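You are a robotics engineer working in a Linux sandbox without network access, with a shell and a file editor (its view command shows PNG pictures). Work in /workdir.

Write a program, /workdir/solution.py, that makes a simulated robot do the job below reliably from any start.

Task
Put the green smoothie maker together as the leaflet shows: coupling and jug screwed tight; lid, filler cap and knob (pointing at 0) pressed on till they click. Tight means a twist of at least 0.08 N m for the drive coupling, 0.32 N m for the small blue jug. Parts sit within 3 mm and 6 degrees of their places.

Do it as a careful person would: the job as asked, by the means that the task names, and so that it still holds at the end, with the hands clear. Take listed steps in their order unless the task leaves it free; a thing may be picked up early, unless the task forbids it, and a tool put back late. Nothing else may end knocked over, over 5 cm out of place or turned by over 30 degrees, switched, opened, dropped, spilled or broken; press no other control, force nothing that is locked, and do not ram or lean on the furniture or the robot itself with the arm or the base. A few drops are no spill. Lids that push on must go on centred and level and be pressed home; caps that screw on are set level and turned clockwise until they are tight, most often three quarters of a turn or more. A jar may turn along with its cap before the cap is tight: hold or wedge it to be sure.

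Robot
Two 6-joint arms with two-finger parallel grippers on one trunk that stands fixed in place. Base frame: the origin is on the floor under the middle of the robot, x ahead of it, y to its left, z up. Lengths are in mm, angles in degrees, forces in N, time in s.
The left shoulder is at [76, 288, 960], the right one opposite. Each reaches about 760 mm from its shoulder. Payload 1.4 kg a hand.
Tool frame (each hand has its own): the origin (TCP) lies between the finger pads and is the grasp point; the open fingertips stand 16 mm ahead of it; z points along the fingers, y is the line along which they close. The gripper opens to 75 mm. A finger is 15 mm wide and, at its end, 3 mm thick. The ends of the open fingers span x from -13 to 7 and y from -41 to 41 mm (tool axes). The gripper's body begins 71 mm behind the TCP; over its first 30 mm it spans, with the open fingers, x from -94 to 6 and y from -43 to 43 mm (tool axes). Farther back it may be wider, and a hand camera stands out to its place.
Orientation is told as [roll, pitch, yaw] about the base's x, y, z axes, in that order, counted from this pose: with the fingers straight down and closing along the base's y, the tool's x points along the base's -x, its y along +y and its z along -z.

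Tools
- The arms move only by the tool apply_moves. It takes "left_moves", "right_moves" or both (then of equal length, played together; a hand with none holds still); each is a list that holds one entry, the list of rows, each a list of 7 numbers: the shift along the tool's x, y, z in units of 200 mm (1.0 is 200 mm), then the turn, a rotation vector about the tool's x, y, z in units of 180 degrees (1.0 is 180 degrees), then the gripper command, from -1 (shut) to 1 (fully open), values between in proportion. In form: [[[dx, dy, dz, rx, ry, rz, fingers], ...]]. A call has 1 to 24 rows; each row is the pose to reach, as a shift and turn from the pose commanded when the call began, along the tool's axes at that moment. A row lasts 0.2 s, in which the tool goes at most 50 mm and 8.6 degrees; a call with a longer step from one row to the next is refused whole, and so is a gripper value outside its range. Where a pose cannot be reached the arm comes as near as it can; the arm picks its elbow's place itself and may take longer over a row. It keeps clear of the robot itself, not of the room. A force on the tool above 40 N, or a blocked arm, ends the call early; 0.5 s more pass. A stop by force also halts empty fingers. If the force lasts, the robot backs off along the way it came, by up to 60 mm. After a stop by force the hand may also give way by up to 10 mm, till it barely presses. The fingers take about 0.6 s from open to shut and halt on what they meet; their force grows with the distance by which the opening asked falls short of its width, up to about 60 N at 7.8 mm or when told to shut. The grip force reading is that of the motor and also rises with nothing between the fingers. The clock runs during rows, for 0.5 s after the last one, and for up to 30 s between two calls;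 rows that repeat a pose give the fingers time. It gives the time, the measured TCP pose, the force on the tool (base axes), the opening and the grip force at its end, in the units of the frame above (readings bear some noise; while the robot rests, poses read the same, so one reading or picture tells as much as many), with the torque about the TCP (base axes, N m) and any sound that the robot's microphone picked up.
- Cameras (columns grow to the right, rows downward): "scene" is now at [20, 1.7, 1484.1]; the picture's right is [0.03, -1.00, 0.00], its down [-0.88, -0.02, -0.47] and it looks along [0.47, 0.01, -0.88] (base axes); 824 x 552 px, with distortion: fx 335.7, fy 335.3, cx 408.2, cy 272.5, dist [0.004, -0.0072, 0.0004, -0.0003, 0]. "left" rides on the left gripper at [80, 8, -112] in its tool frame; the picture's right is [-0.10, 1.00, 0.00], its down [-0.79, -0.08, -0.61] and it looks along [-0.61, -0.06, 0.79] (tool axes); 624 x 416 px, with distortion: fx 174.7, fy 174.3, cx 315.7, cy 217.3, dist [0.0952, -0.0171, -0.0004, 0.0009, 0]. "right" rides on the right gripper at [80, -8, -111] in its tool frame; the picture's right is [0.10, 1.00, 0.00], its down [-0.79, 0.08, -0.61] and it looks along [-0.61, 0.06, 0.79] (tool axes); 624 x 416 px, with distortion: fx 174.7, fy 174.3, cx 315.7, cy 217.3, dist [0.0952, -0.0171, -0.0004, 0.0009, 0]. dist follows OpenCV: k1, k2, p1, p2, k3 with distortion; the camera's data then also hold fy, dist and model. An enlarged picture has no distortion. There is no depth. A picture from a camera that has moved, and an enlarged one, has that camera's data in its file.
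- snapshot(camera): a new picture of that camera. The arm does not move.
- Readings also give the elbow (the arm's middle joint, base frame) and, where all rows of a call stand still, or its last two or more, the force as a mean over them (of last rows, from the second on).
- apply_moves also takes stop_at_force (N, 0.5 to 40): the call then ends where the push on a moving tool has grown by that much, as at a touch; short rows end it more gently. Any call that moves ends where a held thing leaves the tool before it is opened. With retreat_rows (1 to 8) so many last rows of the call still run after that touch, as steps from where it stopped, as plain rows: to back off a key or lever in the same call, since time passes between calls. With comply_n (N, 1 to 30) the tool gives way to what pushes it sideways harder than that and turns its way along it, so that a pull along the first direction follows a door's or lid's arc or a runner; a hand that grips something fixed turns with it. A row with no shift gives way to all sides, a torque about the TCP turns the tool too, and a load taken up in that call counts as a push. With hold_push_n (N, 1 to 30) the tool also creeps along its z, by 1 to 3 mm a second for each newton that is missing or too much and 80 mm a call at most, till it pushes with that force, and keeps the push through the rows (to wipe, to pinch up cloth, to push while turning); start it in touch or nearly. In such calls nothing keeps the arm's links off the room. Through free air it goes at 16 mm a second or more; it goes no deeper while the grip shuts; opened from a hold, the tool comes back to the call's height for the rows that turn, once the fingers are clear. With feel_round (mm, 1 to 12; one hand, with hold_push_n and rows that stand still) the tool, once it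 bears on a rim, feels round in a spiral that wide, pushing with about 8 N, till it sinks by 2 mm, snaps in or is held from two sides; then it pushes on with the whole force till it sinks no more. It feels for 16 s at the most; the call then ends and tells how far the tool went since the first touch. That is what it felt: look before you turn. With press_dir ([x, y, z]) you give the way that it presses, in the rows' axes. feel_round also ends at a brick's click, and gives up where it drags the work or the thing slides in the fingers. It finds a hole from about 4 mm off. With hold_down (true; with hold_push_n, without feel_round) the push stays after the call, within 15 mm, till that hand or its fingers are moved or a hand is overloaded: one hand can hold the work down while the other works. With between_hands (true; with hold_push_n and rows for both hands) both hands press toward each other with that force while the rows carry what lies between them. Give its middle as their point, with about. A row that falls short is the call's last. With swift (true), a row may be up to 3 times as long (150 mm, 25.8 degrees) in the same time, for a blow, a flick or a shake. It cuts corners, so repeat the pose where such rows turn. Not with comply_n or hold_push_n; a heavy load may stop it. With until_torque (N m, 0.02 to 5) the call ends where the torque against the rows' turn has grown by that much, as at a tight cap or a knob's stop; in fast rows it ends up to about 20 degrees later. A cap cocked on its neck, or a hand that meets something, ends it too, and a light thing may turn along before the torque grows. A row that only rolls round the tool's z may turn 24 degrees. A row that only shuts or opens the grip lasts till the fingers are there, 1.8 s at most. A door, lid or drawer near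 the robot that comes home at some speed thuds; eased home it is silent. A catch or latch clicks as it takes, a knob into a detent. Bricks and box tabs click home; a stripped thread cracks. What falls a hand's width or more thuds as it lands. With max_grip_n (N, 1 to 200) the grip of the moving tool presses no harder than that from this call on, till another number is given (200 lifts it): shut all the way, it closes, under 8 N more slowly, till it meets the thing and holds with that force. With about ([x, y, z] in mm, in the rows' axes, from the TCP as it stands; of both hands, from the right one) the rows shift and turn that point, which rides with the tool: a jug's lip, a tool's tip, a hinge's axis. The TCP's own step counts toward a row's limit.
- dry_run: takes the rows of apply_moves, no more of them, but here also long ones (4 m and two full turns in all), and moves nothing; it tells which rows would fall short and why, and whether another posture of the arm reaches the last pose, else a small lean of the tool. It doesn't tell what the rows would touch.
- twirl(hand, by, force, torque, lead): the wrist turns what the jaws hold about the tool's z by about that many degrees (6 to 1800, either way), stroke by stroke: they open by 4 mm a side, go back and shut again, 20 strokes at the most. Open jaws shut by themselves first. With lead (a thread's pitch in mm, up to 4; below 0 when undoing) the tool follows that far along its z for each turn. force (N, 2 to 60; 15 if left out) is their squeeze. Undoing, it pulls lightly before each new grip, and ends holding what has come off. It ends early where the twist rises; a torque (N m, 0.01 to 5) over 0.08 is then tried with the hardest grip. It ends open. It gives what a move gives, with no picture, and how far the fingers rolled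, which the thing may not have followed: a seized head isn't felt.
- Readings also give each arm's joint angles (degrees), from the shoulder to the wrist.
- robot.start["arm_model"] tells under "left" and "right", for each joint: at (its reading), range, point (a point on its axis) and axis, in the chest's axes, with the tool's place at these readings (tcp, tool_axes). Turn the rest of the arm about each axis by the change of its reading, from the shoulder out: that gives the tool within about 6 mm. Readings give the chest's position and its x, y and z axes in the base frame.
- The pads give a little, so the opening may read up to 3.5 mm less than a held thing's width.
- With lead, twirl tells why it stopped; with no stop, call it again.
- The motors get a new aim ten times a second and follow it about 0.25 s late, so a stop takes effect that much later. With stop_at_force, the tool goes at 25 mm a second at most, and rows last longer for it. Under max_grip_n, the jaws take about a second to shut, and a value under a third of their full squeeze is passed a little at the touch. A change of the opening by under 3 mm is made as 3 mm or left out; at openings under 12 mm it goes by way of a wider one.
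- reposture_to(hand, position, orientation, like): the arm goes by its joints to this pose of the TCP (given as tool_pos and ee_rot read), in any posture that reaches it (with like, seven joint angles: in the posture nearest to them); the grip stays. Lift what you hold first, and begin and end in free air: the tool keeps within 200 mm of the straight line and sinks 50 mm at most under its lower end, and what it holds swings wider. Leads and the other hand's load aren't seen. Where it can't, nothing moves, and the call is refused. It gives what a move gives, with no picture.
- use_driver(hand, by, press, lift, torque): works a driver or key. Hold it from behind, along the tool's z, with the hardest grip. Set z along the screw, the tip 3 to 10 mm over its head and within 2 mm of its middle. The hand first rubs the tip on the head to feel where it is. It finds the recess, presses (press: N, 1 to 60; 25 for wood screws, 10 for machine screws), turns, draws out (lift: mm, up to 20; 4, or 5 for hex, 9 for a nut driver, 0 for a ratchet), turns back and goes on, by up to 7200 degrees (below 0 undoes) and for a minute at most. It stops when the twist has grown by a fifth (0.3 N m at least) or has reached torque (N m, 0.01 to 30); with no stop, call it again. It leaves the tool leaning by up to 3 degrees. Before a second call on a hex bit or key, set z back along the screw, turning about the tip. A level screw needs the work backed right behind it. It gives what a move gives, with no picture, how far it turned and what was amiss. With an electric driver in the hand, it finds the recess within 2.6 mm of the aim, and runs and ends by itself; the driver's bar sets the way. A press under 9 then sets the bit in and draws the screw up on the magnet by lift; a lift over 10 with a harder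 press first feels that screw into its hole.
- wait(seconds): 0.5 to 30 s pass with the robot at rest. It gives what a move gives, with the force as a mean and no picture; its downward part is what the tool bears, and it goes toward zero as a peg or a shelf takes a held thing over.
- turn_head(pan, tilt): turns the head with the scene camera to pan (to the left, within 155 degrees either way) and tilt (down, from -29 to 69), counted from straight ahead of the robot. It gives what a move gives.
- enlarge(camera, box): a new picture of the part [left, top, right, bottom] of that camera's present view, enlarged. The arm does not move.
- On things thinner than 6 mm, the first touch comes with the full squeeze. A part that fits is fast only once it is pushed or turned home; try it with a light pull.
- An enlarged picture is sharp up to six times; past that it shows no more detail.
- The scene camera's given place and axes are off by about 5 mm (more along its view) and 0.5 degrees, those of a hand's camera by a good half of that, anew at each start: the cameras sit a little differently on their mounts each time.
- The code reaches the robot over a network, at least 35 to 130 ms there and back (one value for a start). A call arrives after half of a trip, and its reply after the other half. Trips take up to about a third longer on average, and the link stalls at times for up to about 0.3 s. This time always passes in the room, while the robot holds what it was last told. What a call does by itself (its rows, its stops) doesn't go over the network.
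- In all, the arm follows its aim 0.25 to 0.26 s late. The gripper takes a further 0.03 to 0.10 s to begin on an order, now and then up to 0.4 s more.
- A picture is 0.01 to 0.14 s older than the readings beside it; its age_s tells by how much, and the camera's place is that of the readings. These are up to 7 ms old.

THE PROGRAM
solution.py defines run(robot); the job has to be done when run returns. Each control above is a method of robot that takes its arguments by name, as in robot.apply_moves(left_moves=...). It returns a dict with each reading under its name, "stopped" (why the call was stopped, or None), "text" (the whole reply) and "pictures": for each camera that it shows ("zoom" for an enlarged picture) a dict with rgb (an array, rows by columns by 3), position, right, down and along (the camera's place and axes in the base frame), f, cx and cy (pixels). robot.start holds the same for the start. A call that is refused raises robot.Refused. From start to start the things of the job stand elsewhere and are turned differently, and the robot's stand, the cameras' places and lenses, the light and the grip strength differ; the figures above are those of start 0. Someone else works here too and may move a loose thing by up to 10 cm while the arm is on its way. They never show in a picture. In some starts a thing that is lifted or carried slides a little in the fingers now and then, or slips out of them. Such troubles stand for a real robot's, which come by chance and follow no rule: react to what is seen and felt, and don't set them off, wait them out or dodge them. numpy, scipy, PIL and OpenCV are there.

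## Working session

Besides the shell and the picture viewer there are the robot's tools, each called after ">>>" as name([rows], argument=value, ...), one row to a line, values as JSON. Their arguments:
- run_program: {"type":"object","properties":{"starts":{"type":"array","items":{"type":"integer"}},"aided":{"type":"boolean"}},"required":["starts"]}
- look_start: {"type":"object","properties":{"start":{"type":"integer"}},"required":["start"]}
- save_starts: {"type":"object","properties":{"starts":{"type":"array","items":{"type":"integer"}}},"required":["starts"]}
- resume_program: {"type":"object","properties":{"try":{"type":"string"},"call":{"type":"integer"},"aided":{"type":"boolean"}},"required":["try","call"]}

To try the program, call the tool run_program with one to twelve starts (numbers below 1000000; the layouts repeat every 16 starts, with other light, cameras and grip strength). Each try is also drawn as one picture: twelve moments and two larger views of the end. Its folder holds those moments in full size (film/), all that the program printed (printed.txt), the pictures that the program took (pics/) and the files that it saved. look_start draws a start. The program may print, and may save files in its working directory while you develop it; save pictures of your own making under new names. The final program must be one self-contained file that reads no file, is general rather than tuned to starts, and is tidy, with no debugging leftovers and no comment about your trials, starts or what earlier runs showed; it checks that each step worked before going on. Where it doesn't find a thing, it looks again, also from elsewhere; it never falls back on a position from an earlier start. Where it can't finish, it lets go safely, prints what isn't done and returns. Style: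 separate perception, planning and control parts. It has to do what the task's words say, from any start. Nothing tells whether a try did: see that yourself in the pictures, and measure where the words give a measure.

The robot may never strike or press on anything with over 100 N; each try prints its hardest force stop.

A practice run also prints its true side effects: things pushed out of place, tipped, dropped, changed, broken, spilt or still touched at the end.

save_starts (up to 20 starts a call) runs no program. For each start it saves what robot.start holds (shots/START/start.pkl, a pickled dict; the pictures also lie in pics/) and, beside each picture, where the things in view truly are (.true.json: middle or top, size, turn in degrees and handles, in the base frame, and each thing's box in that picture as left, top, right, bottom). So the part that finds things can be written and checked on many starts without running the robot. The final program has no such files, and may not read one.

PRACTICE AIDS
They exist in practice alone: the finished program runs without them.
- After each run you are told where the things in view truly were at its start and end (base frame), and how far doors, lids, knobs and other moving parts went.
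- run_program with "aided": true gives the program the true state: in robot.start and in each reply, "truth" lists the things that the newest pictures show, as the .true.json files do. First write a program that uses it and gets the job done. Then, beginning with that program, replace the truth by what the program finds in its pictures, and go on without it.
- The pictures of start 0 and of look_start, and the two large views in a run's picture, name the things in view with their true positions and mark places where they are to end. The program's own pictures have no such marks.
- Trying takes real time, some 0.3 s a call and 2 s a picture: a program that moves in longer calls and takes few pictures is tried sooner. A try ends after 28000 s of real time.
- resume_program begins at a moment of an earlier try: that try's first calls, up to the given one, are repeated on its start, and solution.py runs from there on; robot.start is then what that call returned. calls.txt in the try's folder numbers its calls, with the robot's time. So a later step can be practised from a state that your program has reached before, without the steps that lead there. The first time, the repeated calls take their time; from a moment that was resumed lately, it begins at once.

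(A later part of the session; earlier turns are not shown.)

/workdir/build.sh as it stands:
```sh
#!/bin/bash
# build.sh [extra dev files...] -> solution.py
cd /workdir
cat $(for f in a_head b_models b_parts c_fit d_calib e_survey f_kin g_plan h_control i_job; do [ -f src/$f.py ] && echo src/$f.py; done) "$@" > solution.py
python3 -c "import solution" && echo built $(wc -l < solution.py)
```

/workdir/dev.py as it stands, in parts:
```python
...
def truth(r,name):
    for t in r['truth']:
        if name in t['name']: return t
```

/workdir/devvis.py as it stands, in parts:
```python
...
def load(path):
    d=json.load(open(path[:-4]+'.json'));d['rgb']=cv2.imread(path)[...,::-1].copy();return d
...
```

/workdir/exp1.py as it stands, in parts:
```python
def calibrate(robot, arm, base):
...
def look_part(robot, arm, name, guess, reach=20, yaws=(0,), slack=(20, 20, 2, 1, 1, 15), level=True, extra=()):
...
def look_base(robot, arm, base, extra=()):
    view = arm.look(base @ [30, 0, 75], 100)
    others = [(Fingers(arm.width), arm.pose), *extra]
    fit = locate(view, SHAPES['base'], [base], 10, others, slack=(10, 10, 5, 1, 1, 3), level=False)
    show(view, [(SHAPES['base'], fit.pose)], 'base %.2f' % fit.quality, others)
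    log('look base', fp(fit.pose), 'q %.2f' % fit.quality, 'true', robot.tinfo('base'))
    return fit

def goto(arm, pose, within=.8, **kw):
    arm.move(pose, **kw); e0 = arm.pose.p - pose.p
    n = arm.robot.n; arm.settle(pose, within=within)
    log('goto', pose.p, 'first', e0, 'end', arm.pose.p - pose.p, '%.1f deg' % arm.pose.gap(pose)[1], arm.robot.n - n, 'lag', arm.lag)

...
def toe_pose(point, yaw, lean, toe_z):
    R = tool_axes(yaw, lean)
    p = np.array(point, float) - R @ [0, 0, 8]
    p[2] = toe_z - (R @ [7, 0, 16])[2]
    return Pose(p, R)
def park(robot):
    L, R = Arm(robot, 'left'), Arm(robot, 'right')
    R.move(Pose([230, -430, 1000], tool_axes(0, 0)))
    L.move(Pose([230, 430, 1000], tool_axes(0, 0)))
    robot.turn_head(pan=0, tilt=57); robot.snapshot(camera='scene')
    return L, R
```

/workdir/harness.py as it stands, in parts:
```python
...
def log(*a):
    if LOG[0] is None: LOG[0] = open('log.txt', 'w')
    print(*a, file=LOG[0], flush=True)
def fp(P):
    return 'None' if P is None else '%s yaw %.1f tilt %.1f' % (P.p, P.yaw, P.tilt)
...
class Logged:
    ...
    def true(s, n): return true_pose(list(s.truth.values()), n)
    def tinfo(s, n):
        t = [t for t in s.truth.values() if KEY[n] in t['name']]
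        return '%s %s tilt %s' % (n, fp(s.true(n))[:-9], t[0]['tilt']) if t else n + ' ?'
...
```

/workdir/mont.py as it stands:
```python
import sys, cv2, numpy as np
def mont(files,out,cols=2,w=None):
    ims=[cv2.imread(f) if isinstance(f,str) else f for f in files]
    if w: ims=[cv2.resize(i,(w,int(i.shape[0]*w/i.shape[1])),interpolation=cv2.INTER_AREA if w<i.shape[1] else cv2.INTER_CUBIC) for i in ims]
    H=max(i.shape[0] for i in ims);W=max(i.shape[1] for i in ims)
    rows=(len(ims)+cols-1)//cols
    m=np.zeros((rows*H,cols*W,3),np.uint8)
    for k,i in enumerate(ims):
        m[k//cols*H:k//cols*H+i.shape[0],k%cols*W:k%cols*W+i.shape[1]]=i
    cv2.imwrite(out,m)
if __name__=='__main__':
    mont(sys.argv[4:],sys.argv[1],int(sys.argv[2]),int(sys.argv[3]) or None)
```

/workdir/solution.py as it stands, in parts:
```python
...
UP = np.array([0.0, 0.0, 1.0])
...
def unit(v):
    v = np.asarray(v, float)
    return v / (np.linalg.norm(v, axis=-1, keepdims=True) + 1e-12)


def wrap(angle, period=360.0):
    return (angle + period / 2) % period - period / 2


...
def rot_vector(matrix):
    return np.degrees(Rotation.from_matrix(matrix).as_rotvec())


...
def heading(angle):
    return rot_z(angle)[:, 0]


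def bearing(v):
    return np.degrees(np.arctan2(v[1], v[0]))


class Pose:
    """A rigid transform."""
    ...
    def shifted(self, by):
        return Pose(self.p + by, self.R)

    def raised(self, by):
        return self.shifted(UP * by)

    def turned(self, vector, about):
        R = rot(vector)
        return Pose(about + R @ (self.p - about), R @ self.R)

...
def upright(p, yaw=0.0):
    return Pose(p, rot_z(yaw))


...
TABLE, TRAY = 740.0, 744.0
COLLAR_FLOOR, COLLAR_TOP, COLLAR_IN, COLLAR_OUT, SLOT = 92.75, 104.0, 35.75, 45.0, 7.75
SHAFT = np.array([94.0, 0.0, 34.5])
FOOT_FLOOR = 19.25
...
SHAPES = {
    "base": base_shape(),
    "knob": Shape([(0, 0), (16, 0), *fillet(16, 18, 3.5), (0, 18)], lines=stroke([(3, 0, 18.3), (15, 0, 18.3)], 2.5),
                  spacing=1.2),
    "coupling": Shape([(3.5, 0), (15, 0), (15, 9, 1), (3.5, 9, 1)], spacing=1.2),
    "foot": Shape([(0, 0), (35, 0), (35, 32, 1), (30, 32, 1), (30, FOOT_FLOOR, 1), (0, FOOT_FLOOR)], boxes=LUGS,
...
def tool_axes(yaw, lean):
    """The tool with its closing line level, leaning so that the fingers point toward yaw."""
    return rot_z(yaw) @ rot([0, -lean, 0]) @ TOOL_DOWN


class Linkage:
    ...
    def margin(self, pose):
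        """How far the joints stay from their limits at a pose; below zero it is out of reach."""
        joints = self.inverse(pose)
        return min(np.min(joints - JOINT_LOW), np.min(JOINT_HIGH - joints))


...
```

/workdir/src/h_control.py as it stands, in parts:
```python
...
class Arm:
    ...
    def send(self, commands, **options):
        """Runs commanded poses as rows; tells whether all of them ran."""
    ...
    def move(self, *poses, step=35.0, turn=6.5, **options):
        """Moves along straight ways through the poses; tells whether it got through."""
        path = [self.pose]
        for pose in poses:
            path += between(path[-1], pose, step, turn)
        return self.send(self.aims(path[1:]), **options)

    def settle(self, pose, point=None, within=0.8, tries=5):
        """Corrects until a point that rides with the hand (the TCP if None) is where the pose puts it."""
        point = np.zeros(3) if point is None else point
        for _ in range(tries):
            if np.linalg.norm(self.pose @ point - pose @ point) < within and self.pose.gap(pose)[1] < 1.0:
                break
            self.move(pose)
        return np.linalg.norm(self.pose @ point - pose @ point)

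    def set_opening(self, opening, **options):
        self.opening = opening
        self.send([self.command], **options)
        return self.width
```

View /workdir/pics/h.png

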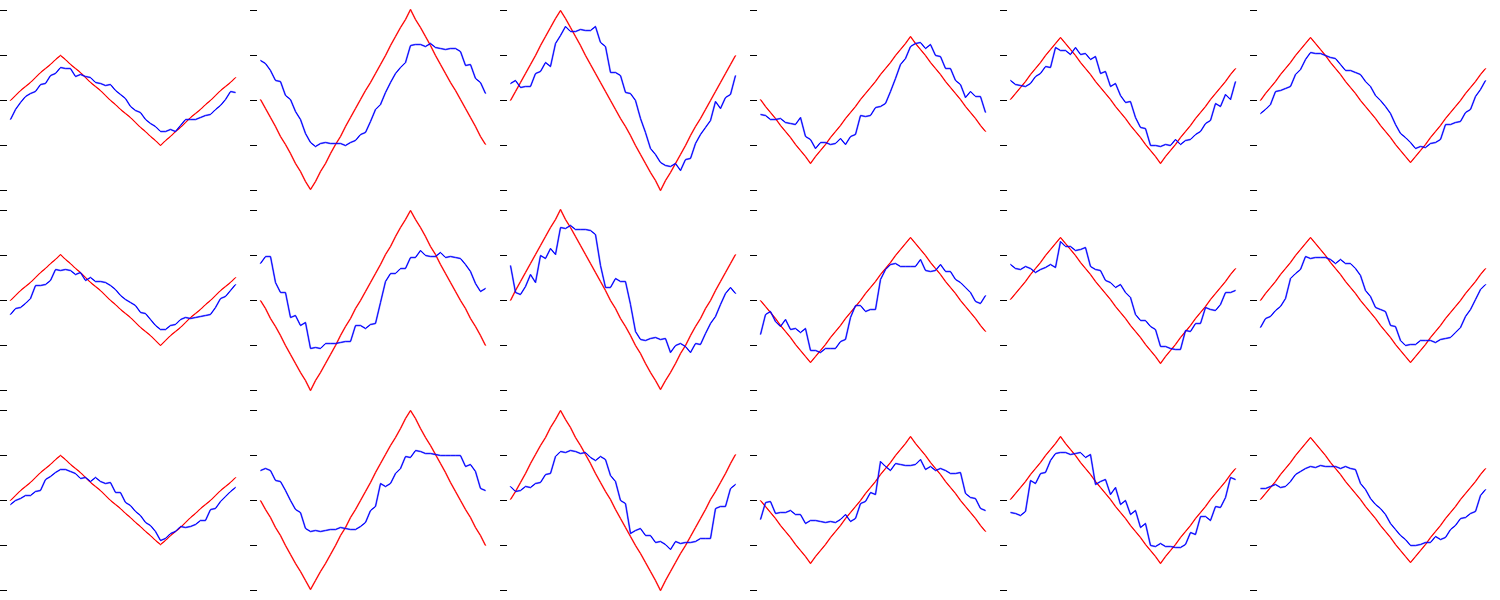

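```bash
cd /workdir
cat >> exp1.py <<'EOF'

def pull(robot, A, base, target):
    az = bearing(base.p - A.linkage.root)
    best = None
    for lean in range(20, 70, 5):
        for y in np.arange(az - 50, az + 50, 5):
            for s in (-1, 1):
                g = toe_pose(base.p + 40.4 * heading(y + 90 * s), y, lean, TABLE + COLLAR_FLOOR + 2)
                off = abs(wrap(y - base.yaw, 180))
                m = min(A.linkage.margin(g), A.linkage.margin(g.raised(30)), 10) - lean * .1 - abs(y - az) * .03 - max(0, 28 - off)
                if best is None or m > best[0]: best = (m, y, lean, s)
    log(best); _, y, lean, s = best
    def G(): return toe_pose(base.p + 40.4 * heading(y + 90 * s), y, lean, base.p[2] + COLLAR_FLOOR + 2)
    A.opening = 34
    goto(A, G().raised(35), 3)
    base = look_base(robot, A, base).pose
    goto(A, G(), 2, step=10)
    A.set_opening(0)
    start = A.pose
    way = (np.array(target) - base.p) * [1, 1, 0]
    A.move(start.shifted(way + 15 * unit(way)), step=10)
    A.move(Pose(A.pose.p, start.R))
    base = base.shifted((A.pose.p - start.p) * [1, 1, 0])
    A.set_opening(34)
    A.move(A.pose.raised(60)); A.set_opening(75)
    return look_base(robot, A, base).pose

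def choose(arm, a, b, turns, pref=None, leans=range(0, 50, 5), extra=lambda y, t: 0):
    best = None
    for turn in turns:
        for lean in leans:
            for y in range(-180, 180, 5):
                m = min(arm.linkage.margin(Pose(a, tool_axes(y, lean))), *[arm.linkage.margin(Pose(b + UP * h, tool_axes(y + turn, lean))) for h in (0, 45)], 15) - lean * .1 - abs(wrap(y - bearing(a - arm.linkage.root))) * .02 - abs(wrap(y + turn - (pref if pref is not None else bearing(b - arm.linkage.root)))) * .05 + extra(y, turn)
                if best is None or m > best[0]: best = (m, y, lean, turn)
    log('choose', best); return best[1:]

def held_look(robot, arm, name, held):
    k = look_part(robot, arm, name, arm.pose @ held, 8, slack=(3, 3, 3, 3, 3, 5), level=False)
    h = arm.pose.inv @ k.pose; log('held', h.p, rot_vector(h.R @ held.R.T)); return h if k.quality > .5 else held

def pick(robot, A, name, part, y, lean, toe, opening, side=0, grip=200):
    G = lambda: toe_pose(part.p + side * heading(y + 90), y, lean, part.p[2] + toe)
    A.opening = opening
    A.move(Pose([*A.pose.p[:2], max(A.pose.p[2], 900)], A.pose.R), Pose([*G().p[:2], max(900, G().p[2] + 50)], G().R))
    goto(A, G().raised(45), 3)
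    part = look_part(robot, A, name, part, 25).pose
    goto(A, G().raised(22), 2)
    part = look_part(robot, A, name, part, 8).pose
    goto(A, G(), 1.5, step=8)
    part = look_part(robot, A, name, part, 8).pose
    A.set_opening(0, max_grip_n=grip)
    part = look_part(robot, A, name, part, 8).pose
    held = A.pose.inv @ part; log('held', held.p)
    A.move(A.pose.raised(25), step=12)
    return held_look(robot, A, name, held)

def hover(robot, A, name, held, base, local, height, extra=()):
    seat = base @ local
    pose = seat.raised(height + 20) @ held.inv
    top = max(pose.p[2], A.pose.p[2], 890)
    A.move(Pose([*A.pose.p[:2], top], A.pose.R), Pose([*pose.p[:2], top], pose.R)); goto(A, pose, 3)
    base = look_base(robot, A, base, [(SHAPES[name], A.pose @ held), *extra]).pose
    held = held_look(robot, A, name, held)
    seat = upright(base.p, base.yaw) @ local
    goto(A, seat.raised(height) @ held.inv, 1.2, step=8)
    base = look_base(robot, A, base, [(SHAPES[name], A.pose @ held), *extra]).pose
    seat = upright(base.p, base.yaw) @ local
    log('true seat', fp(robot.true('base') @ local), robot.tinfo(name), '| est', fp(A.pose @ held), 'seat', fp(seat))
    return base, held
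def down(A): return [float(v) for v in A.command.R.T @ -UP]
EOF
sed -i 's/within=0.8, tries=5/within=1.2, tries=3/' src/h_control.py
cat > exp_left.py <<'EOF'

def run(robot):
    robot = Logged(robot)
    L, R = park(robot)
    b0 = robot.true('base'); which = WHICH[tuple(np.round(np.array([t for t in robot.truth.values() if 'base' in t['name']][0]['centre'][:2])).astype(int))]
    base = calibrate(robot, L, b0)
    base = pull(robot, L, base, [495, 10, 0])
    if which == 'knob':
        knob = robot.true('knob'); local = upright(SHAFT, -90); seat = base @ local
        y, lean, turn = choose(L, knob.p + 20 * UP, seat.p + 20 * UP, [wrap(seat.yaw - knob.yaw)], base.yaw + 180)
        held = pick(robot, L, 'knob', knob, y, lean, 4, 55)
        base, held = hover(robot, L, 'knob', held, base, local, 12)
        L.send([L.command] * 10, hold_push_n=20, press_dir=down(L), feel_round=4)
        log(L.reply['text'])
        log(robot.tinfo('knob'), 'est', fp(L.pose @ held))
        held_look(robot, L, 'knob', held)
        r = robot.dry_run(left_moves=[[[0, 0, 0, 0, 0, 0, 1]]]); log(r['text'])
        L.send([L.command] * 3); log('lag', L.lag)
        L.set_opening(55)
        log(robot.tinfo('knob'), 'lag', L.lag)
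        L.move(L.pose.raised(50)); log('lag', L.lag)
        look_part(robot, L, 'knob', base @ local, 8, slack=(5, 5, 5, 3, 3, 5), level=False)
    if which == 'coupling':
        c = robot.true('coupling'); seat = base @ Pose(COLLAR_FLOOR * UP); az = bearing(seat.p - L.linkage.root)
        y, lean = bearing(c.p - L.linkage.root), 35
        local = upright(COLLAR_FLOOR * UP, c.yaw + az + 40 - y - base.yaw)
        held = pick(robot, L, 'coupling', c, y, lean, 2, 45, grip=25)
        base, held = hover(robot, L, 'coupling', held, base, local, 13)
        L.send([L.command] * 10, hold_push_n=6, press_dir=down(L), feel_round=3)
        log(robot.tinfo('coupling'), 'est', fp(L.pose @ held))
        held_look(robot, L, 'coupling', held)
        L.move(L.pose.raised(1)); log('lag', L.lag)
        axis = base.p.copy()
        for k in range(9):
            s = L.pose
            for a in (40, 80):
                L.move(*[s.turned(-UP * b, axis).raised(-1 - b / 360) for b in range(a - 35, a + 1, 5)], until_torque=0.25)
                log('turn', k, a, rot_vector(L.pose.R @ s.R.T), robot.tinfo('coupling'), 'est', fp(L.pose @ held))
            held_look(robot, L, 'coupling', held)
            L.set_opening(42)
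            L.move(*[s.turned(-UP * b, axis).raised(1) for b in range(75, -1, -5)]); L.settle(s)
            L.set_opening(0)
        L.set_opening(45); L.move(L.pose.raised(50))
    if which == 'foot':
        f = robot.true('foot'); seat = base @ upright(COLLAR_FLOOR * UP, 90)
        y, lean, turn = choose(L, f.p + 30 * UP, seat.p + 30 * UP, [wrap(seat.yaw - f.yaw), wrap(seat.yaw - f.yaw + 180)])
        local = upright(COLLAR_FLOOR * UP, f.yaw + turn - base.yaw)
        held = pick(robot, L, 'foot', f, y, lean, 15, 75)
        base, held = hover(robot, L, 'foot', held, base, local, 15)
        L.send([L.command] * 10, hold_push_n=8, press_dir=down(L), feel_round=4)
        log(robot.tinfo('foot'), 'est', fp(L.pose @ held))
        held_look(robot, L, 'foot', held)
        L.set_opening(75); L.move(L.pose.raised(50))
        foot = look_part(robot, L, 'foot', base @ local, 8, slack=(5, 5, 5, 3, 3, 5), level=False, extra=[(SHAPES['base'], base)]).pose
        ring = robot.true('ring'); y = bearing(ring.p - L.linkage.root)
        held = pick(robot, L, 'ring', ring, y, 30, -1, 25, side=26, grip=12)
        local = upright((COLLAR_FLOOR + FOOT_FLOOR) * UP, ring.yaw + bearing(base.p - L.linkage.root) - y - base.yaw)
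        base, held = hover(robot, L, 'ring', held, base, local, 16, [(SHAPES['foot'], foot)])
        L.set_opening(14); L.move(L.pose.raised(50))
        look_part(robot, L, 'ring', base @ local, 8, slack=(5, 5, 5, 9, 9, 5), level=False, extra=[(SHAPES['foot'], foot)])
EOF
python3 - <<'EOF'
import json,glob
W={}
for s in range(16):
    T=json.load(open(glob.glob(f'/workdir/shots/{s}/pics/*scene*.true.json')[0]))['things']
    b=[t for t in T if 'base' in t['name']][0];k=[t for t in T if 'knob' in t['name']]
    print(s,b['centre'][:2],b['yaw'],k and (k[0]['centre'][:2],(b['yaw']-180-(k[0]['yaw']+180)+180)%360-180))
    W[tuple(int(v) for v in b['centre'][:2])]={10:'knob',7:'coupling',12:'foot',5:'knob',14:'coupling',11:'foot'}.get(s)
open('/workdir/which.py','w').write('\nWHICH=%r\n'%W)
EOF
./build.sh harness.py exp1.py which.py exp_left.py
```

```text
0 [425.0, -21.0] -56.0 ([183.0, 162.0], 59.0)
1 [609.0, -7.0] -86.0 ([454.0, 260.0], -54.0)
2 [458.0, 6.0] 139.0 ([210.0, 117.0], -97.0)
3 [411.0, -28.0] 132.0 ([220.0, 129.0], -135.0)
4 [499.0, -116.0] -96.0 ([444.0, 247.0], 11.0)
5 [481.0, -99.0] -88.0 ([512.0, 155.0], 163.0)
6 [512.0, -16.0] -74.0 ([423.0, 336.0], -75.0)
7 [528.0, -18.0] -97.0 ([438.0, 225.0], 126.0)
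8 [542.0, 43.0] -83.0 ([489.0, 318.0], -156.0)
9 [582.0, -69.0] 95.0 ([455.0, 320.0], -140.0)
10 [505.0, -4.0] -85.0 ([421.0, 314.0], 46.0)
11 [492.0, -121.0] -82.0 ([431.0, 264.0], -175.0)
12 [524.0, 15.0] -92.0 ([421.0, 276.0], 96.0)
13 [584.0, 47.0] -86.0 ([432.0, 347.0], 141.0)
14 [514.0, 22.0] -86.0 ([637.0, 252.0], 107.0)
15 [418.0, -31.0] -59.0 ([231.0, 175.0], 37.0)
built 1001
```

>>> run_program(starts=[10,7,12], aided=true)

```text
start 10: the program crashed; ended at 71 s after 59 calls; force stops 0; side effects: mini knob is still touched; picture: runs/011_start10/film.png
truly, at the start (base frame, mm): green motor base middle [505.0, -4.0, 792.0], turned -85.0 degrees; jug foot middle [559.0, 310.0, 760.0], turned -172.0 degrees; sealing ring middle [528.0, 180.0, 754.0], turned -90.0 degrees; speed knob middle [421.0, 314.0, 753.0], turned -131.0 degrees; drive coupling middle [433.0, 180.0, 750.0], turned -90.0 degrees; small blue jug middle [568.0, -336.0, 819.0], turned 93.0 degrees; small black lid middle [472.0, -205.0, 759.0], turned -87.0 degrees; yellow filler cap middle [454.0, -369.0, 758.0], turned -87.0 degrees; baking tray middle [488.0, 240.0, 746.0], turned -90.0 degrees; baking tray middle [520.0, -281.0, 746.0], turned -87.0 degrees
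truly, at the end (base frame, mm): green motor base middle [483.0, 0.0, 792.0], turned -87.0 degrees; jug foot middle [559.0, 310.0, 760.0], turned -172.0 degrees; sealing ring middle [528.0, 180.0, 754.0], turned -90.0 degrees; speed knob middle [424.0, -3.0, 794.0], turned -86.0 degrees; drive coupling middle [433.0, 180.0, 750.0], turned -90.0 degrees; small blue jug middle [568.0, -336.0, 819.0], turned 93.0 degrees; small black lid middle [472.0, -205.0, 759.0], turned -87.0 degrees; yellow filler cap middle [454.0, -369.0, 758.0], turned -87.0 degrees; baking tray middle [488.0, 240.0, 746.0], turned -90.0 degrees; baking tray middle [520.0, -281.0, 746.0], turned -87.0 degrees; leaflet middle [754.0, 261.0, 873.0], turned -83.0 degrees
Traceback (most recent call last):
  File "solution.py", line 958, in run
    r = robot.dry_run(left_moves=[[[0, 0, 0, 0, 0, 0, 1]]]); log(r['text'])
  File "solution.py", line 790, in call
    log('  #%d t%.1f %s %s' % (s.n, s.t, name[:5], o or ''), *['%s rows %d p%s F%s T%s w%.1f/%.0f' % (h[0], len(kw.get(h + '_moves', [[]])[0]), np.array(r[h + '_tool_pos']), np.array(r[h + '_wrist_force']), r[h + '_torque'], r[h + '_grip_width'], r[h + '_gripper_force']) for h in hands], ('STOP ' + str(r['stopped'])) if r['stopped'] else '', ' | '.join(extra)[:400])
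                                                                                                                                                         ~^^^^^^^^^^^^^^^^^
KeyError: 'left_tool_pos'

start 7: the program ran to its end; ended at 203 s after 136 calls; force stops 0; side effects: none; picture: runs/011_start7/film.png
truly, at the start (base frame, mm): green motor base middle [528.0, -18.0, 792.0], turned -97.0 degrees; jug foot middle [542.0, 311.0, 760.0], turned 28.0 degrees; sealing ring middle [574.0, 174.0, 754.0], turned -88.0 degrees; speed knob middle [438.0, 225.0, 753.0], turned 137.0 degrees; drive coupling middle [479.0, 171.0, 750.0], turned -88.0 degrees; small blue jug middle [570.0, -326.0, 819.0], turned 91.0 degrees; small black lid middle [477.0, -194.0, 759.0], turned -89.0 degrees; yellow filler cap middle [455.0, -357.0, 758.0], turned -89.0 degrees; baking tray middle [533.0, 232.0, 746.0], turned -88.0 degrees; baking tray middle [524.0, -271.0, 746.0], turned -89.0 degrees
truly, at the end (base frame, mm): green motor base middle [472.0, -9.0, 792.0], turned -86.0 degrees; jug foot middle [542.0, 311.0, 760.0], turned 28.0 degrees; sealing ring middle [574.0, 174.0, 754.0], turned -88.0 degrees; speed knob middle [438.0, 225.0, 753.0], turned 137.0 degrees; drive coupling middle [508.0, -7.0, 840.0], turned 166.0 degrees; small blue jug middle [570.0, -326.0, 819.0], turned 91.0 degrees; small black lid middle [477.0, -194.0, 759.0], turned -89.0 degrees; yellow filler cap middle [455.0, -357.0, 758.0], turned -89.0 degrees; baking tray middle [533.0, 232.0, 746.0], turned -88.0 degrees; baking tray middle [524.0, -271.0, 746.0], turned -89.0 degrees; leaflet middle [864.0, 118.0, 873.0], turned -100.0 degrees

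start 12: the program ran to its end; ended at 124 s after 94 calls; force stops 1, the hardest at 40 N; side effects: none; picture: runs/011_start12/film.png
truly, at the start (base frame, mm): green motor base middle [524.0, 15.0, 792.0], turned -92.0 degrees; jug foot middle [542.0, 353.0, 760.0], turned -120.0 degrees; sealing ring middle [525.0, 216.0, 754.0], turned -83.0 degrees; speed knob middle [421.0, 276.0, 753.0], turned 172.0 degrees; drive coupling middle [431.0, 204.0, 750.0], turned -83.0 degrees; small blue jug middle [561.0, -284.0, 819.0], turned 98.0 degrees; small black lid middle [453.0, -163.0, 759.0], turned -82.0 degrees; yellow filler cap middle [451.0, -328.0, 758.0], turned -82.0 degrees; baking tray middle [509.0, -234.0, 746.0], turned -82.0 degrees; baking tray middle [478.0, 270.0, 746.0], turned -83.0 degrees
truly, at the end (base frame, mm): green motor base middle [508.0, 171.0, 792.0], turned -86.0 degrees; jug foot middle [543.0, 473.0, 760.0], turned -115.0 degrees; sealing ring middle [532.0, 330.0, 754.0], turned -77.0 degrees; speed knob middle [423.0, 380.0, 753.0], turned 177.0 degrees; drive coupling middle [439.0, 309.0, 750.0], turned -77.0 degrees; small blue jug middle [561.0, -284.0, 819.0], turned 98.0 degrees; small black lid middle [453.0, -163.0, 759.0], turned -82.0 degrees; yellow filler cap middle [451.0, -328.0, 758.0], turned -82.0 degrees; baking tray middle [509.0, -234.0, 746.0], turned -82.0 degrees; leaflet middle [782.0, 263.0, 873.0], turned -79.0 degrees
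```

```bash
cd /workdir && tail -42 runs/011_start10/log.txt | grep -v -e enlarge -e ^left_ -e ^right_ -e ^chest -e ^head | cut -c1-420; echo ======; grep -v enlarge runs/011_start7/log.txt | sed -n '/^true seat/,$p' | head -44 | cut -c1-400
```

```text
look base [513.5   6.9 739.7] yaw -176.4 tilt 0.9 q 0.56 true base [518.5   1.9 740. ] yaw -177.0 tilt 0
look knob [420.7   0.9 805.6] yaw 92.8 tilt 0.4 q 0.99 true knob [425.  -3. 804.] yaw 92.0 tilt 0
held [-1.1  0.2 19.4] [-0.1  0.3  1.5]
  #52 t56.1 apply  l rows 3 p[420.8  -7.7 813.7] F[ 0.6 -1.6  3.9] T[-0.07, -0.31, 0.04] w30.6/58  
  #53 t56.9 apply  l rows 1 p[422.1  -6.3 812.8] F[ 0.6 -1.8  5.4] T[-0.04, -0.38, -0.03] w30.6/59  
  #54 t58.0 apply  l rows 1 p[420.7  -8.  813.6] F[-0.7 -0.4  1.9] T[-0.04, -0.15, -0.01] w30.6/58  
  #55 t58.7 apply  l rows 1 p[422.   -6.2 813.1] F[-4.   3.   2.1] T[-0.04, -0.25, -0.01] w30.6/58  
goto [418.3   0.4 805.5] first [-2.2  0.1  4.4] end [-1.   1.6  3.7] 0.4 deg 3 lag [ 0.1  1.9 -0.9 -1.5  0.6 -0.8]
look base [513.    7.  740.8] yaw -176.7 tilt 0.8 q 0.92 true base [518.5   1.9 740. ] yaw -177.0 tilt 0
true seat [424.6  -3.1 774.5] yaw 93.0 tilt 0.0 knob [423.  -2. 790.] yaw 93.0 tilt 0 | est [418.6   2.7 790.1] yaw 93.8 tilt 0.3 seat [419.1   1.6 775.3] yaw 93.3 tilt 0.0
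  #57 t70.8 apply {'hold_push_n': 20, 'press_dir': [0.02, 0.04, 1.0], 'feel_round': 4} l rows 10 p[419.1  -6.6 808.6] F[-1.1  1.2  0.3] T[0.01, 0.02, -0.04] w30.6/58 STOP stopped in row 10 (left hand): it sank and bears again, or is held from two sides; the commanded pose is now the measured one the left tool went since the first touch: [-1.4, 1.2, -5.3] | stopped in row 10 (left hand): it sank and bears again, or is
time: 70.8
left joints allow a turn about the tool's z of: [180.0, -60.0]
the left tool went since the first touch: [-1.4, 1.2, -5.3]
stopped in row 10 (left hand): it sank and bears again, or is held from two sides; the commanded pose is now the measured one
knob [423.  -1. 783.] yaw 94.0 tilt 7 est [418.1   2.  785.4] yaw 94.7 tilt 6.5
look knob [419.    1.4 785.5] yaw 94.5 tilt 6.7 q 0.98 true knob [423.  -2. 783.] yaw 94.0 tilt 7
held [-1.   0.2 19.4] [-0.   0.1  0.2]
======
true seat [506.2   4.7 832.8] yaw -65.3 tilt 0.0 coupling [504.   6. 843.] yaw -64.0 tilt 0 | est [501.2   7.5 843.6] yaw -64.9 tilt 0.4 seat [502.4   6.5 834. ] yaw -65.6 tilt 0.0
  #50 t69.8 apply {'hold_push_n': 6, 'press_dir': [0.59, 0.04, 0.81], 'feel_round': 3} l rows 10 p[503.6   1.9 851.4] F[-5.   4.3  5.9] T[-0.11, -0.1, 0.01] w27.2/27  the left tool went since the first touch: [0.1, -0.1, -0.8]
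coupling [506.   5. 834.] yaw -61.0 tilt 0 est [504.8   7.8 832.7] yaw -65.0 tilt 2.6
look coupling [504.2   7.8 833. ] yaw -65.0 tilt 0.1 q 0.88 true coupling [506.   5. 834.] yaw -61.0 tilt 0
held [ 6.2  0.8 15.6] [-0.1  2.6  0. ]
  #52 t70.6 apply  l rows 1 p[504.    1.7 851.1] F[-8.9  3.9 12. ] T[0.0, 0.11, -0.05] w27.2/27  
lag [ 0.5 -0.3 -3.3  2.8 -1.7 -0.7]
  #53 t72.8 apply {'until_torque': 0.25} l rows 8 p[503.9   4.  850.6] F[-10.7   6.9  17.1] T[0.15, -0.09, 0.04] w27.2/27  
turn 0 40 [  0.2  -1.6 -39.8] coupling [507.   5. 834.] yaw -100.0 tilt 0 est [505.8   5.5 831.1] yaw -104.6 tilt 4.9
  #54 t75.0 apply {'until_torque': 0.25} l rows 8 p[503.8   4.2 849.7] F[-8.6  7.  13.8] T[0.03, -0.1, -0.01] w27.4/26  
turn 0 80 [ -2.4  -1.2 -79.8] coupling [507.   5. 834.] yaw -140.0 tilt 0 est [502.6   1.  830.3] yaw -144.5 tilt 5.8
look coupling [501.6   1.3 828.3] yaw -144.5 tilt 6.7 q 0.61 true coupling [507.   5. 834.] yaw -139.0 tilt 0
held [ 7.2 -0.4 17.3] [-0.2 -1.   0.3]
  #56 t76.5 apply  l rows 1 p[505.2   3.9 853. ] F[ 0.5  0.6 -0.5] T[-0.02, 0.03, -0.03] w42.3/0  
  #57 t80.4 apply  l rows 16 p[512.5  -3.9 848.7] F[-4.8  2.2  9.8] T[0.2, -0.05, -0.28] w42.0/0  
  #58 t81.2 apply  l rows 1 p[512.5  -3.9 849.5] F[-4.3  1.6  8. ] T[0.25, -0.05, -0.21] w42.0/0  
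  #59 t82.0 apply  l rows 1 p[512.7  -3.7 849.7] F[-3.9  1.1  7.2] T[0.3, 0.0, -0.14] w42.0/0  
  #60 t82.7 apply  l rows 1 p[512.8  -3.8 849.8] F[-3.9  0.1  9.3] T[0.28, 0.02, -0.09] w42.0/0  
  #61 t84.9 apply  l rows 1 p[520.8   3.1 851.5] F[-0.8  0.2  0.9] T[-0.01, 0.01, -0.03] w16.7/27 STOP stopped in row 1 (left hand): the held thing left the tool; the commanded pose is now the measured one stopped in row 1 (left hand): the held thing left the tool; the commanded pose is now the measured one
  #62 t87.1 apply {'until_torque': 0.25} l rows 8 p[519.1  -5.9 852.7] F[ 2.3 -0.8  0.6] T[0.07, 0.02, 0.03] w16.7/27  
turn 1 40 [  0.   -0.3 -39.9] coupling [506.   3. 834.] yaw -179.0 tilt 0 est [521.7  -5.5 833.4] yaw -103.2 tilt 8.6
  #63 t89.3 apply {'until_torque': 0.25} l rows 8 p[510.7 -11.5 851.8] F[-2.4  1.3 -1.4] T[0.04, -0.02, 0.09] w16.7/26  
turn 1 80 [  0.   -0.1 -80.1] coupling [506.   3. 834.] yaw 142.0 tilt 0 est [510.  -15.4 832.5] yaw -143.4 tilt 8.4
look coupling [510.2 -14.8 829.5] yaw -143.3 tilt 6.7 q 0.56 true coupling [506.   3. 834.] yaw 142.0 tilt 0
held [ 8.2  0.8 18.2] [-0.8  1.6  0.7]
  #65 t90.4 apply  l rows 1 p[508.8  -9.6 852.8] F[-1.3  1.3  1.8] T[-0.04, -0.02, 0.01] w41.5/0  
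  #66 t94.1 apply  l rows 16 p[518.    0.3 851.9] F[-3.1  1.4  0.2] T[0.0, 0.01, -0.05] w41.5/0  
  #67 t95.0 apply  l rows 1 p[518.7   2.2 851.5] F[-2.3  0.9  1.9] T[0.03, 0.02, -0.02] w41.5/0  
  #68 t95.8 apply  l rows 1 p[518.9   2.3 851.6] F[-1.2  0.1  0.7] T[-0.03, 0.08, -0.02] w41.5/0  
  #69 t96.6 apply  l rows 1 p[519.1   2.2 851.5] F[-3.1  2.3  0.1] T[-0.01, 0.03, 0.0] w41.5/0  
  #70 t99.2 apply  l rows 1 p[526.8   2.3 853.8] F[-0.9  1.1  0.2] T[0.01, -0.01, -0.02] w0.0/43  
  #71 t101.3 apply {'until_torque': 0.25} l rows 8 p[523.1  -8.9 854.7] F[ 0.7 -0.2  0.3] T[0.02, 0.04, 0.04] w0.0/42  
turn 2 40 [ -0.2   0.1 -39.6] coupling [507.   2. 834.] yaw -177.0 tilt 0 est [525.8  -8.7 835.4] yaw -102.1 tilt 9.5
  #72 t103.5 apply {'until_torque': 0.25} l rows 8 p[510.  -17.1 854.7] F[-2.   0.8 -0.8] T[-0.01, -0.01, 0.04] w0.0/42  
turn 2 80 [ -0.4  -0.3 -80. ] coupling [507.   2. 834.] yaw -179.0 tilt 0 est [509.3 -21.5 835.5] yaw -142.6 tilt 9.9
look coupling [509.  -20.6 828. ] yaw -142.5 tilt 9.7 q 0.65 true coupling [507.   2. 834.] yaw -179.0 tilt 0
held [11.5  0.7 20.9] [-0.1  0.   0.2]
  #74 t104.8 apply  l rows 1 p[509.5 -15.5 857.7] F[-2.2  1.6  2. ] T[0.0, -0.11, 0.06] w41.8/0  
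  #75 t108.6 apply  l rows 16 p[529.6  -4.3 861.6] F[-2.1  1.4  1.1] T[0.0, -0.01, 0.02] w41.8/0  
  #76 t109.3 apply  l rows 1 p[530.4  -2.  861.1] F[-0.9 -0.3  2.1] T[0.06, 0.0, -0.01] w41.8/0  
  #77 t110.1 apply  l rows 1 p[529.   -3.7 860.8] F[0.  0.3 2.3] T[-0.08, 0.0, -0.02] w41.8/0  
  #78 t110.8 apply  l rows 1 p[530.6  -1.6 860.5] F[-1.7 -1.3  6.4] T[-0.08, 0.02, 0.05] w42.0/0  
  #79 t113.2 apply  l rows 1 p[527.    5.1 853. ] F[ 0.  -0.4  2.9] T[0.02, 0.05, -0.01] w0.0/39  
  #80 t115.8 apply {'until_torque': 0.25} l rows 8 p[526.   -7.4 853.1] F[ 0.7 -0.1 -0.5] T[0.05, 0.03, 0.03] w0.0/39  
```

```bash
cd /workdir && grep -v enlarge runs/011_start12/log.txt | sed -n '14,200p' | grep -v "apply  l rows 1 " | cut -c1-220 | head -70
```

```text
cal [557.4  17.1 740.6] yaw 179.2 tilt 0.1 q 0.95 439 [ 0.7  2.8 -2.9  5.   0.1 -0.  -0.8  5.9 -1.5 -0.3  0.5  0.5] [556.1  14.9 740. ] yaw 179.0 tilt 0.0 0.15s
  #15 t19.0 apply  l rows 5 p[550.7   4.2 974.9] F[-3.   2.2 -1.1] T[-0.02, -0.02, 0.0] w75.0/0  
cal [553.3  15.2 739.1] yaw 179.3 tilt 0.2 q 0.94 399 [ 0.8  2.5 -2.6  5.   0.3 -0.1 -1.3  5.3 -0.8 -0.3  0.4  0.5] [555.3  15.3 740. ] yaw 179.1 tilt 0.0 0.17s
(np.float64(7.05), np.float64(-44.89409419651584), 25, -1)
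  #17 t21.4 apply  l rows 7 p[528.3 -27.2 903.5] F[-1.8  1.3 -0.7] T[-0.06, -0.04, 0.04] w33.9/0  
goto [524.4 -11.  887.2] first [-2.9 -1.8  1. ] end [-0.4 -0.8 -2.1] 0.4 deg 1 lag [ 0.3  0.6 -0.4  0.5 -0.3  0.5]
look base [555.   14.9 738.9] yaw 179.6 tilt 0.3 q 0.94 true base [559.5  13.8 740. ] yaw 178.0 tilt 0
  #20 t23.9 apply  l rows 4 p[529.1 -25.4 861.9] F[ 1.9 -0.7  1.5] T[0.03, 0.0, -0.02] w33.9/0  
goto [524.1 -11.4 851.1] first [-2.   0.5 -4.2] end [-1.2 -1.2  0.3] 0.3 deg 2 lag [ 0.  -1.4  0.9  0.1 -0.  -0.1]
  #24 t28.8 apply  l rows 8 p[481.1 -29.1 869.3] F[ 8.6 -1.6  0.2] T[-0.23, 0.13, -0.12] w9.4/60  
  #27 t31.6 apply  l rows 2 p[476.1 -25.2 921.9] F[-0.8  0.5 -1.3] T[0.0, -0.03, 0.02] w34.2/0  
look base [513.6  11.9 740.3] yaw 179.2 tilt 0.3 q 0.91 true base [519.5  13.8 740. ] yaw 178.0 tilt 0
choose (np.float64(11.097355452382885), -60, 25, np.float64(29.16322376842487))
  #30 t36.6 apply  l rows 12 p[553.2 348.5 909.9] F[-1.7 -0.6 -0.2] T[0.03, -0.01, 0.02] w75.0/0  
  #31 t37.8 apply  l rows 3 p[553.4 349.6 833.2] F[-0.8 -0.9 -0.2] T[0.03, 0.03, 0.01] w75.0/0  
goto [540.3 355.9 821.5] first [-0.3 -1.2  0.9] end [-0.3 -1.2  0.9] 0.2 deg 0 lag [ 0.6  1.   0.2 -0.2 -0.5  0.5]
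look foot [530.1 367.2 745.2] yaw -123.3 tilt 0.8 q 0.45 true foot [542. 353. 744.] yaw -120.0 tilt 0
goto [528.4 370.1 799.7] first [-2.6 -0.6 -4.3] end [ 1.3  0.5 -0.2] 0.2 deg 2 lag [ 0.2 -1.  -0.7 -0.1 -0.4  0.4]
look foot [529.7 366.8 745. ] yaw -124.4 tilt 0.9 q 0.47 true foot [542. 353. 744.] yaw -120.0 tilt 0
  #37 t41.9 apply  l rows 3 p[544.1 365.9 798.1] F[0.3 0.8 4.3] T[-0.1, 0.18, -0.08] w75.0/0  
goto [528.1 369.7 777.5] first [2.5 0.7 9.5] end [2.  1.1 8.7] 0.8 deg 3 lag [ 0.1  2.6  0.5 -1.2  0.6  0.5]
look foot [526.6 367.6 743.8] yaw -124.7 tilt 1.0 q 0.43 true foot [542. 353. 744.] yaw -120.0 tilt 0
  #42 t45.9 apply {'max_grip_n': 200} l rows 1 p[539.9 365.4 785.8] F[-0.5  0.7  2.2] T[0.0, 0.02, 0.0] w0.0/43  
look foot [535.  370.9 743.6] yaw -125.5 tilt 1.2 q 0.44 true foot [551. 358. 744.] yaw -120.0 tilt 0
held [10.2  8.6 29.9]
  #44 t47.3 apply  l rows 3 p[540.8 366.1 811.7] F[-0.7 -0.5 -0.8] T[-0.01, 0.02, 0.01] w0.0/43  
look foot [541.1 368.7 777.4] yaw -125.6 tilt 1.1 q 0.27 true foot [551. 358. 744.] yaw -120.0 tilt 0
held [ 2.3 11.  25.3] [-1.   0.9  0.7]
  #46 t50.9 apply  l rows 14 p[510.8  -7.8 916.2] F[-3.   1.9 -1.1] T[0.01, -0.02, -0.05] w0.0/42  
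goto [507.5   6.1 899.5] first [-1.6  0.7 -1.7] end [-1.6  0.7 -1.7] 0.6 deg 0 lag [ 0.2  1.1 -1.2  0.6 -0.3 -0.4]
look base [514.9  16.  738.2] yaw 179.6 tilt 0.2 q 0.93 true base [519.5  13.8 740. ] yaw 178.0 tilt 0
look foot [511.3  19.8 860. ] yaw -91.5 tilt 1.3 q 0.15 true foot [551. 358. 744.] yaw -120.0 tilt 0
held [16.2 14.4 34.9] [0.3 0.9 0.5]
  #50 t53.4 apply  l rows 3 p[513.1  -4.6 890.2] F[ 3.5 -3.2  0.3] T[0.04, 0.02, -0.05] w0.0/43  
goto [508.9   9.6 877.4] first [-2.1 -0.5 -1. ] end [-1.8  1.8 -2.7] 0.7 deg 3 lag [ 0.1  0.4  0.2  0.3  0.4 -0. ]
look base [515.3  16.3 738.3] yaw 179.6 tilt 0.1 q 0.97 true base [519.5  13.8 740. ] yaw 178.0 tilt 0
true seat [519.5  13.8 832.8] yaw -92.0 tilt 0.0 foot [551. 358. 744.] yaw -120.0 tilt 0 | est [513.   18.1 843.4] yaw -90.5 tilt 0.7 seat [515.3  16.3 831. ] yaw -90.4 tilt 0.0
  #55 t75.5 apply {'hold_push_n': 8, 'press_dir': [0.46, 0.01, 0.89], 'feel_round': 4} l rows 10 p[511.4  -4.2 858.7] F[-2.1  1.   9.8] T[0.04, 0.06, -0.01] w0.0/44  the left tool went since the first touch: [0.3, -0.4, 
foot [551. 358. 744.] yaw -120.0 tilt 0 est [513.   15.4 813. ] yaw -90.4 tilt 2.2
look foot [510.8  15.2 810.4] yaw -90.1 tilt 0.2 q 0.42 true foot [551. 358. 744.] yaw -120.0 tilt 0
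held [13.   7.1 31.6] [ 0.6  2.2 -0.6]
  #58 t84.2 apply  l rows 2 p[505.3 -12.2 864.1] F[ 2.4 -1.6 -1.6] T[-0.18, 0.06, -0.09] w24.1/0  
look foot [513.   13.7 828.4] yaw -92.1 tilt 0.9 q 0.31 true foot [551. 358. 744.] yaw -120.0 tilt 0
  #60 t87.0 apply  l rows 10 p[531.3 173.8 869.2] F[-0.6 -8.7  2.3] T[-0.27, -0.15, -0.02] w24.2/0  
  #61 t88.2 apply  l rows 4 p[530.  156.2 864.9] F[-0.4 -0.6  0.4] T[-0.03, 0.06, -0.03] w23.0/0 STOP stopped in row 3 (left hand): the force on the tool passed its limit at 40 N (the readings are from after the stop); t
  #62 t89.6 apply  l rows 4 p[534.9 163.  860.2] F[ -8.4 -11.4   8.7] T[-0.09, 0.01, -0.02] w24.8/0  stops so far: 1, the hardest at 40 N
  #63 t91.1 apply  l rows 4 p[534.8 163.  859.1] F[-6.8 -9.5 14.4] T[0.04, -0.01, -0.08] w24.7/0  stops so far: 1, the hardest at 40 N
  #64 t92.5 apply  l rows 4 p[534.9 163.8 858.9] F[ -8.1 -11.   13.5] T[-0.04, 0.04, -0.05] w24.7/0  stops so far: 1, the hardest at 40 N
goto [527.6 243.3 813.4] first [ -1.6 -79.   34.9] end [  1.1 -71.   30.7] 15.8 deg 3 lag [ 3.8  3.5  2.   1.5 13.7  3.1]
look ring [563.1 234.1 751.9] yaw -83.0 tilt 0.0 q 0.21 true ring [532. 330. 752.] yaw -77.0 tilt 0
  #66 t94.2 apply  l rows 5 p[540.5 165.9 856.1] F[-17.1 -11.2  21.1] T[0.13, 0.03, 0.23] w24.3/0  stops so far: 1, the hardest at 40 N
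  #67 t95.8 apply  l rows 5 p[539.8 166.  855.5] F[-19.2 -10.5  23.6] T[0.15, 0.11, 0.17] w24.2/0  stops so far: 1, the hardest at 40 N
  #68 t97.4 apply  l rows 5 p[539.9 165.4 856.2] F[-17.1  -9.2  20.6] T[0.08, 0.13, 0.11] w24.3/0  stops so far: 1, the hardest at 40 N
  #69 t99.0 apply  l rows 5 p[539.4 165.4 855.7] F[-15.7  -9.5  24.8] T[0.14, 0.17, 0.13] w24.3/0  stops so far: 1, the hardest at 40 N
goto [563.7 260.4 790.3] first [-30.9 -85.8  52.4] end [-31.7 -86.6  52. ] 19.7 deg 3 lag [ 4.5  7.   1.1 -8.6 17.8  5. ]
look ring [551.9 233.6 751.9] yaw -83.0 tilt 0.1 q 0.19 true ring [532. 330. 752.] yaw -77.0 tilt 0
  #71 t103.2 apply  l rows 17 p[538.1 166.2 851.1] F[-18.2  -7.4  29.7] T[0.2, 0.25, 0.13] w24.2/0  stops so far: 1, the hardest at 40 N
  #72 t104.8 apply  l rows 5 p[537.5 166.2 849.9] F[-20.8  -6.3  29.8] T[0.18, 0.16, 0.16] w24.1/0  stops so far: 1, the hardest at 40 N
  #73 t106.5 apply  l rows 5 p[537.6 166.1 851.5] F[-20.5  -6.7  28.5] T[0.1, 0.1, 0.13] w24.2/0  stops so far: 1, the hardest at 40 N
  #74 t108.1 apply  l rows 5 p[538.9 165.8 853.1] F[-21.4  -7.4  27.6] T[0.15, 0.08, 0.16] w24.1/0  stops so far: 1, the hardest at 40 N
goto [552.5 259.9 768.3] first [-21.5 -85.4  69.1] end [-20.6 -85.9  71.1] 21.4 deg 3 lag [  3.6   7.9   2.2 -10.9  20.    5.4]
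look ring [553.1 233.  752.1] yaw -83.0 tilt 0.2 q 0.20 true ring [532. 330. 752.] yaw -77.0 tilt 0
  #76 t109.7 apply {'max_grip_n': 12} l rows 1 p[544.4 175.7 851. ] F[-16.7  -4.4  27.3] T[-0.07, 0.32, -0.01] w0.0/46  stops so far: 1, the hardest at 40 N
look ring [554.1 231.8 752. ] yaw -83.0 tilt 0.2 q 0.15 true ring [532. 330. 752.] yaw -77.0 tilt 0
held [34.  73.1 57.9]
  #78 t111.5 apply  l rows 5 p[542.9 178.  868.2] F[ 0.3 -1.  -0.6] T[-0.12, 0.03, 0.01] w0.0/46  stops so far: 1, the hardest at 40 N
look ring [548.7 230.1 770.1] yaw -82.9 tilt 1.0 q 0.17 true ring [532. 330. 752.] yaw -77.0 tilt 0
held [35.1 67.3 59.5] [ 0.4 -0.4 -0. ]
  #80 t114.5 apply  l rows 11 p[486.5 -31.9 981.6] F[-3.   2.7 -1.5] T[0.0, 0.02, -0.02] w0.0/46  stops so far: 1, the hardest at 40 N
goto [481.7 -21.5 971.6] first [2.1 2.  0.5] end [ 0.7  2.1 -2.3] 1.0 deg 3 lag [ 0.3 -1.5 -0.8  0.3 -1.6  0.3]
```

```bash
cd /workdir && ls runs/011_start10/dbg runs/011_start12/dbg | tr '\n' ' '; grep ^cal runs/011_start12/log.txt | cut -c1-160; python3 mont.py pics/m.png 4 450 $(ls runs/011_start10/dbg/*.jpg | tail -4) runs/011_start12/dbg/0{09,10,11,12}*.jpg  runs/011_start7/dbg/0{11,15,17,18}*.jpg
```

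```text
runs/011_start10/dbg: 001_base.jpg 002_base.jpg 003_base.jpg 004_base.jpg 005_base.jpg 006_base.jpg 007_base.jpg 008_base.jpg 009_knob.jpg 010_knob.jpg 011_knob.jpg 012_knob.jpg 013_knob.jpg 014_base.jpg 015_knob.jpg 016_base.jpg 017_knob.jpg  runs/011_start12/dbg: 001_base.jpg 002_base.jpg 003_base.jpg 004_base.jpg 005_base.jpg 006_base.jpg 007_base.jpg 008_base.jpg 009_foot.jpg 010_foot.jpg 011_foot.jpg 012_foot.jpg 013_foot.jpg 014_base.jpg 015_foot.jpg 016_base.jpg 017_foot.jpg 018_foot.jpg 019_ring.jpg 020_ring.jpg 021_ring.jpg 022_ring.jpg 023_ring.jpg 024_base.jpg 025_ring.jpg 026_base.jpg 027_ring.jpg cal [569.8  -5.8 754.3] yaw 177.8 tilt 4.6 q 0.94 583 [ 0.6  0.9 -0.9  4.1  0.7  0.3  0.2  1.1  0.6  0.2  0.   0. ] [553.3  16.4 740. ] yaw 178.6 tilt 0.0 0.33s
cal [557.1  12.5 746.2] yaw 177.9 tilt 1.7 q 0.90 492 [ 1.4  2.8 -3.4  5.  -1.   3.2 -0.7  1.9 -0.4 -0.   0.   0.2] [557.4  14.2 740. ] yaw 175.8 tilt 0.0 0.13s
cal [561.6  14.7 737.8] yaw 176.0 tilt 1.4 q 0.96 602 [ 1.   2.5 -3.6  5.9 -0.3  1.5 -0.7  1.8  1.5  0.   0.1  0.2] [556.2  14.9 740. ] yaw 177.5 tilt 0.0 0.18s
cal [550.4  13.5 738.4] yaw 177.5 tilt 0.7 q 0.92 560 [ 0.8  2.8 -2.9  5.   0.1  0.4 -0.6  6.  -1.2 -0.3  0.4  0.4] [556.3  14.7 740. ] yaw 178.6 tilt 0.0 0.21s
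cal [557.4  17.1 740.6] yaw 179.2 tilt 0.1 q 0.95 439 [ 0.7  2.8 -2.9  5.   0.1 -0.  -0.8  5.9 -1.5 -0.3  0.5  0.5] [556.1  14.9 740. ] yaw 179.0 tilt 0.0 0.15s
cal [553.3  15.2 739.1] yaw 179.3 tilt 0.2 q 0.94 399 [ 0.8  2.5 -2.6  5.   0.3 -0.1 -1.3  5.3 -0.8 -0.3  0.4  0.5] [555.3  15.3 740. ] yaw 179.1 tilt 0.0 0.17s
```

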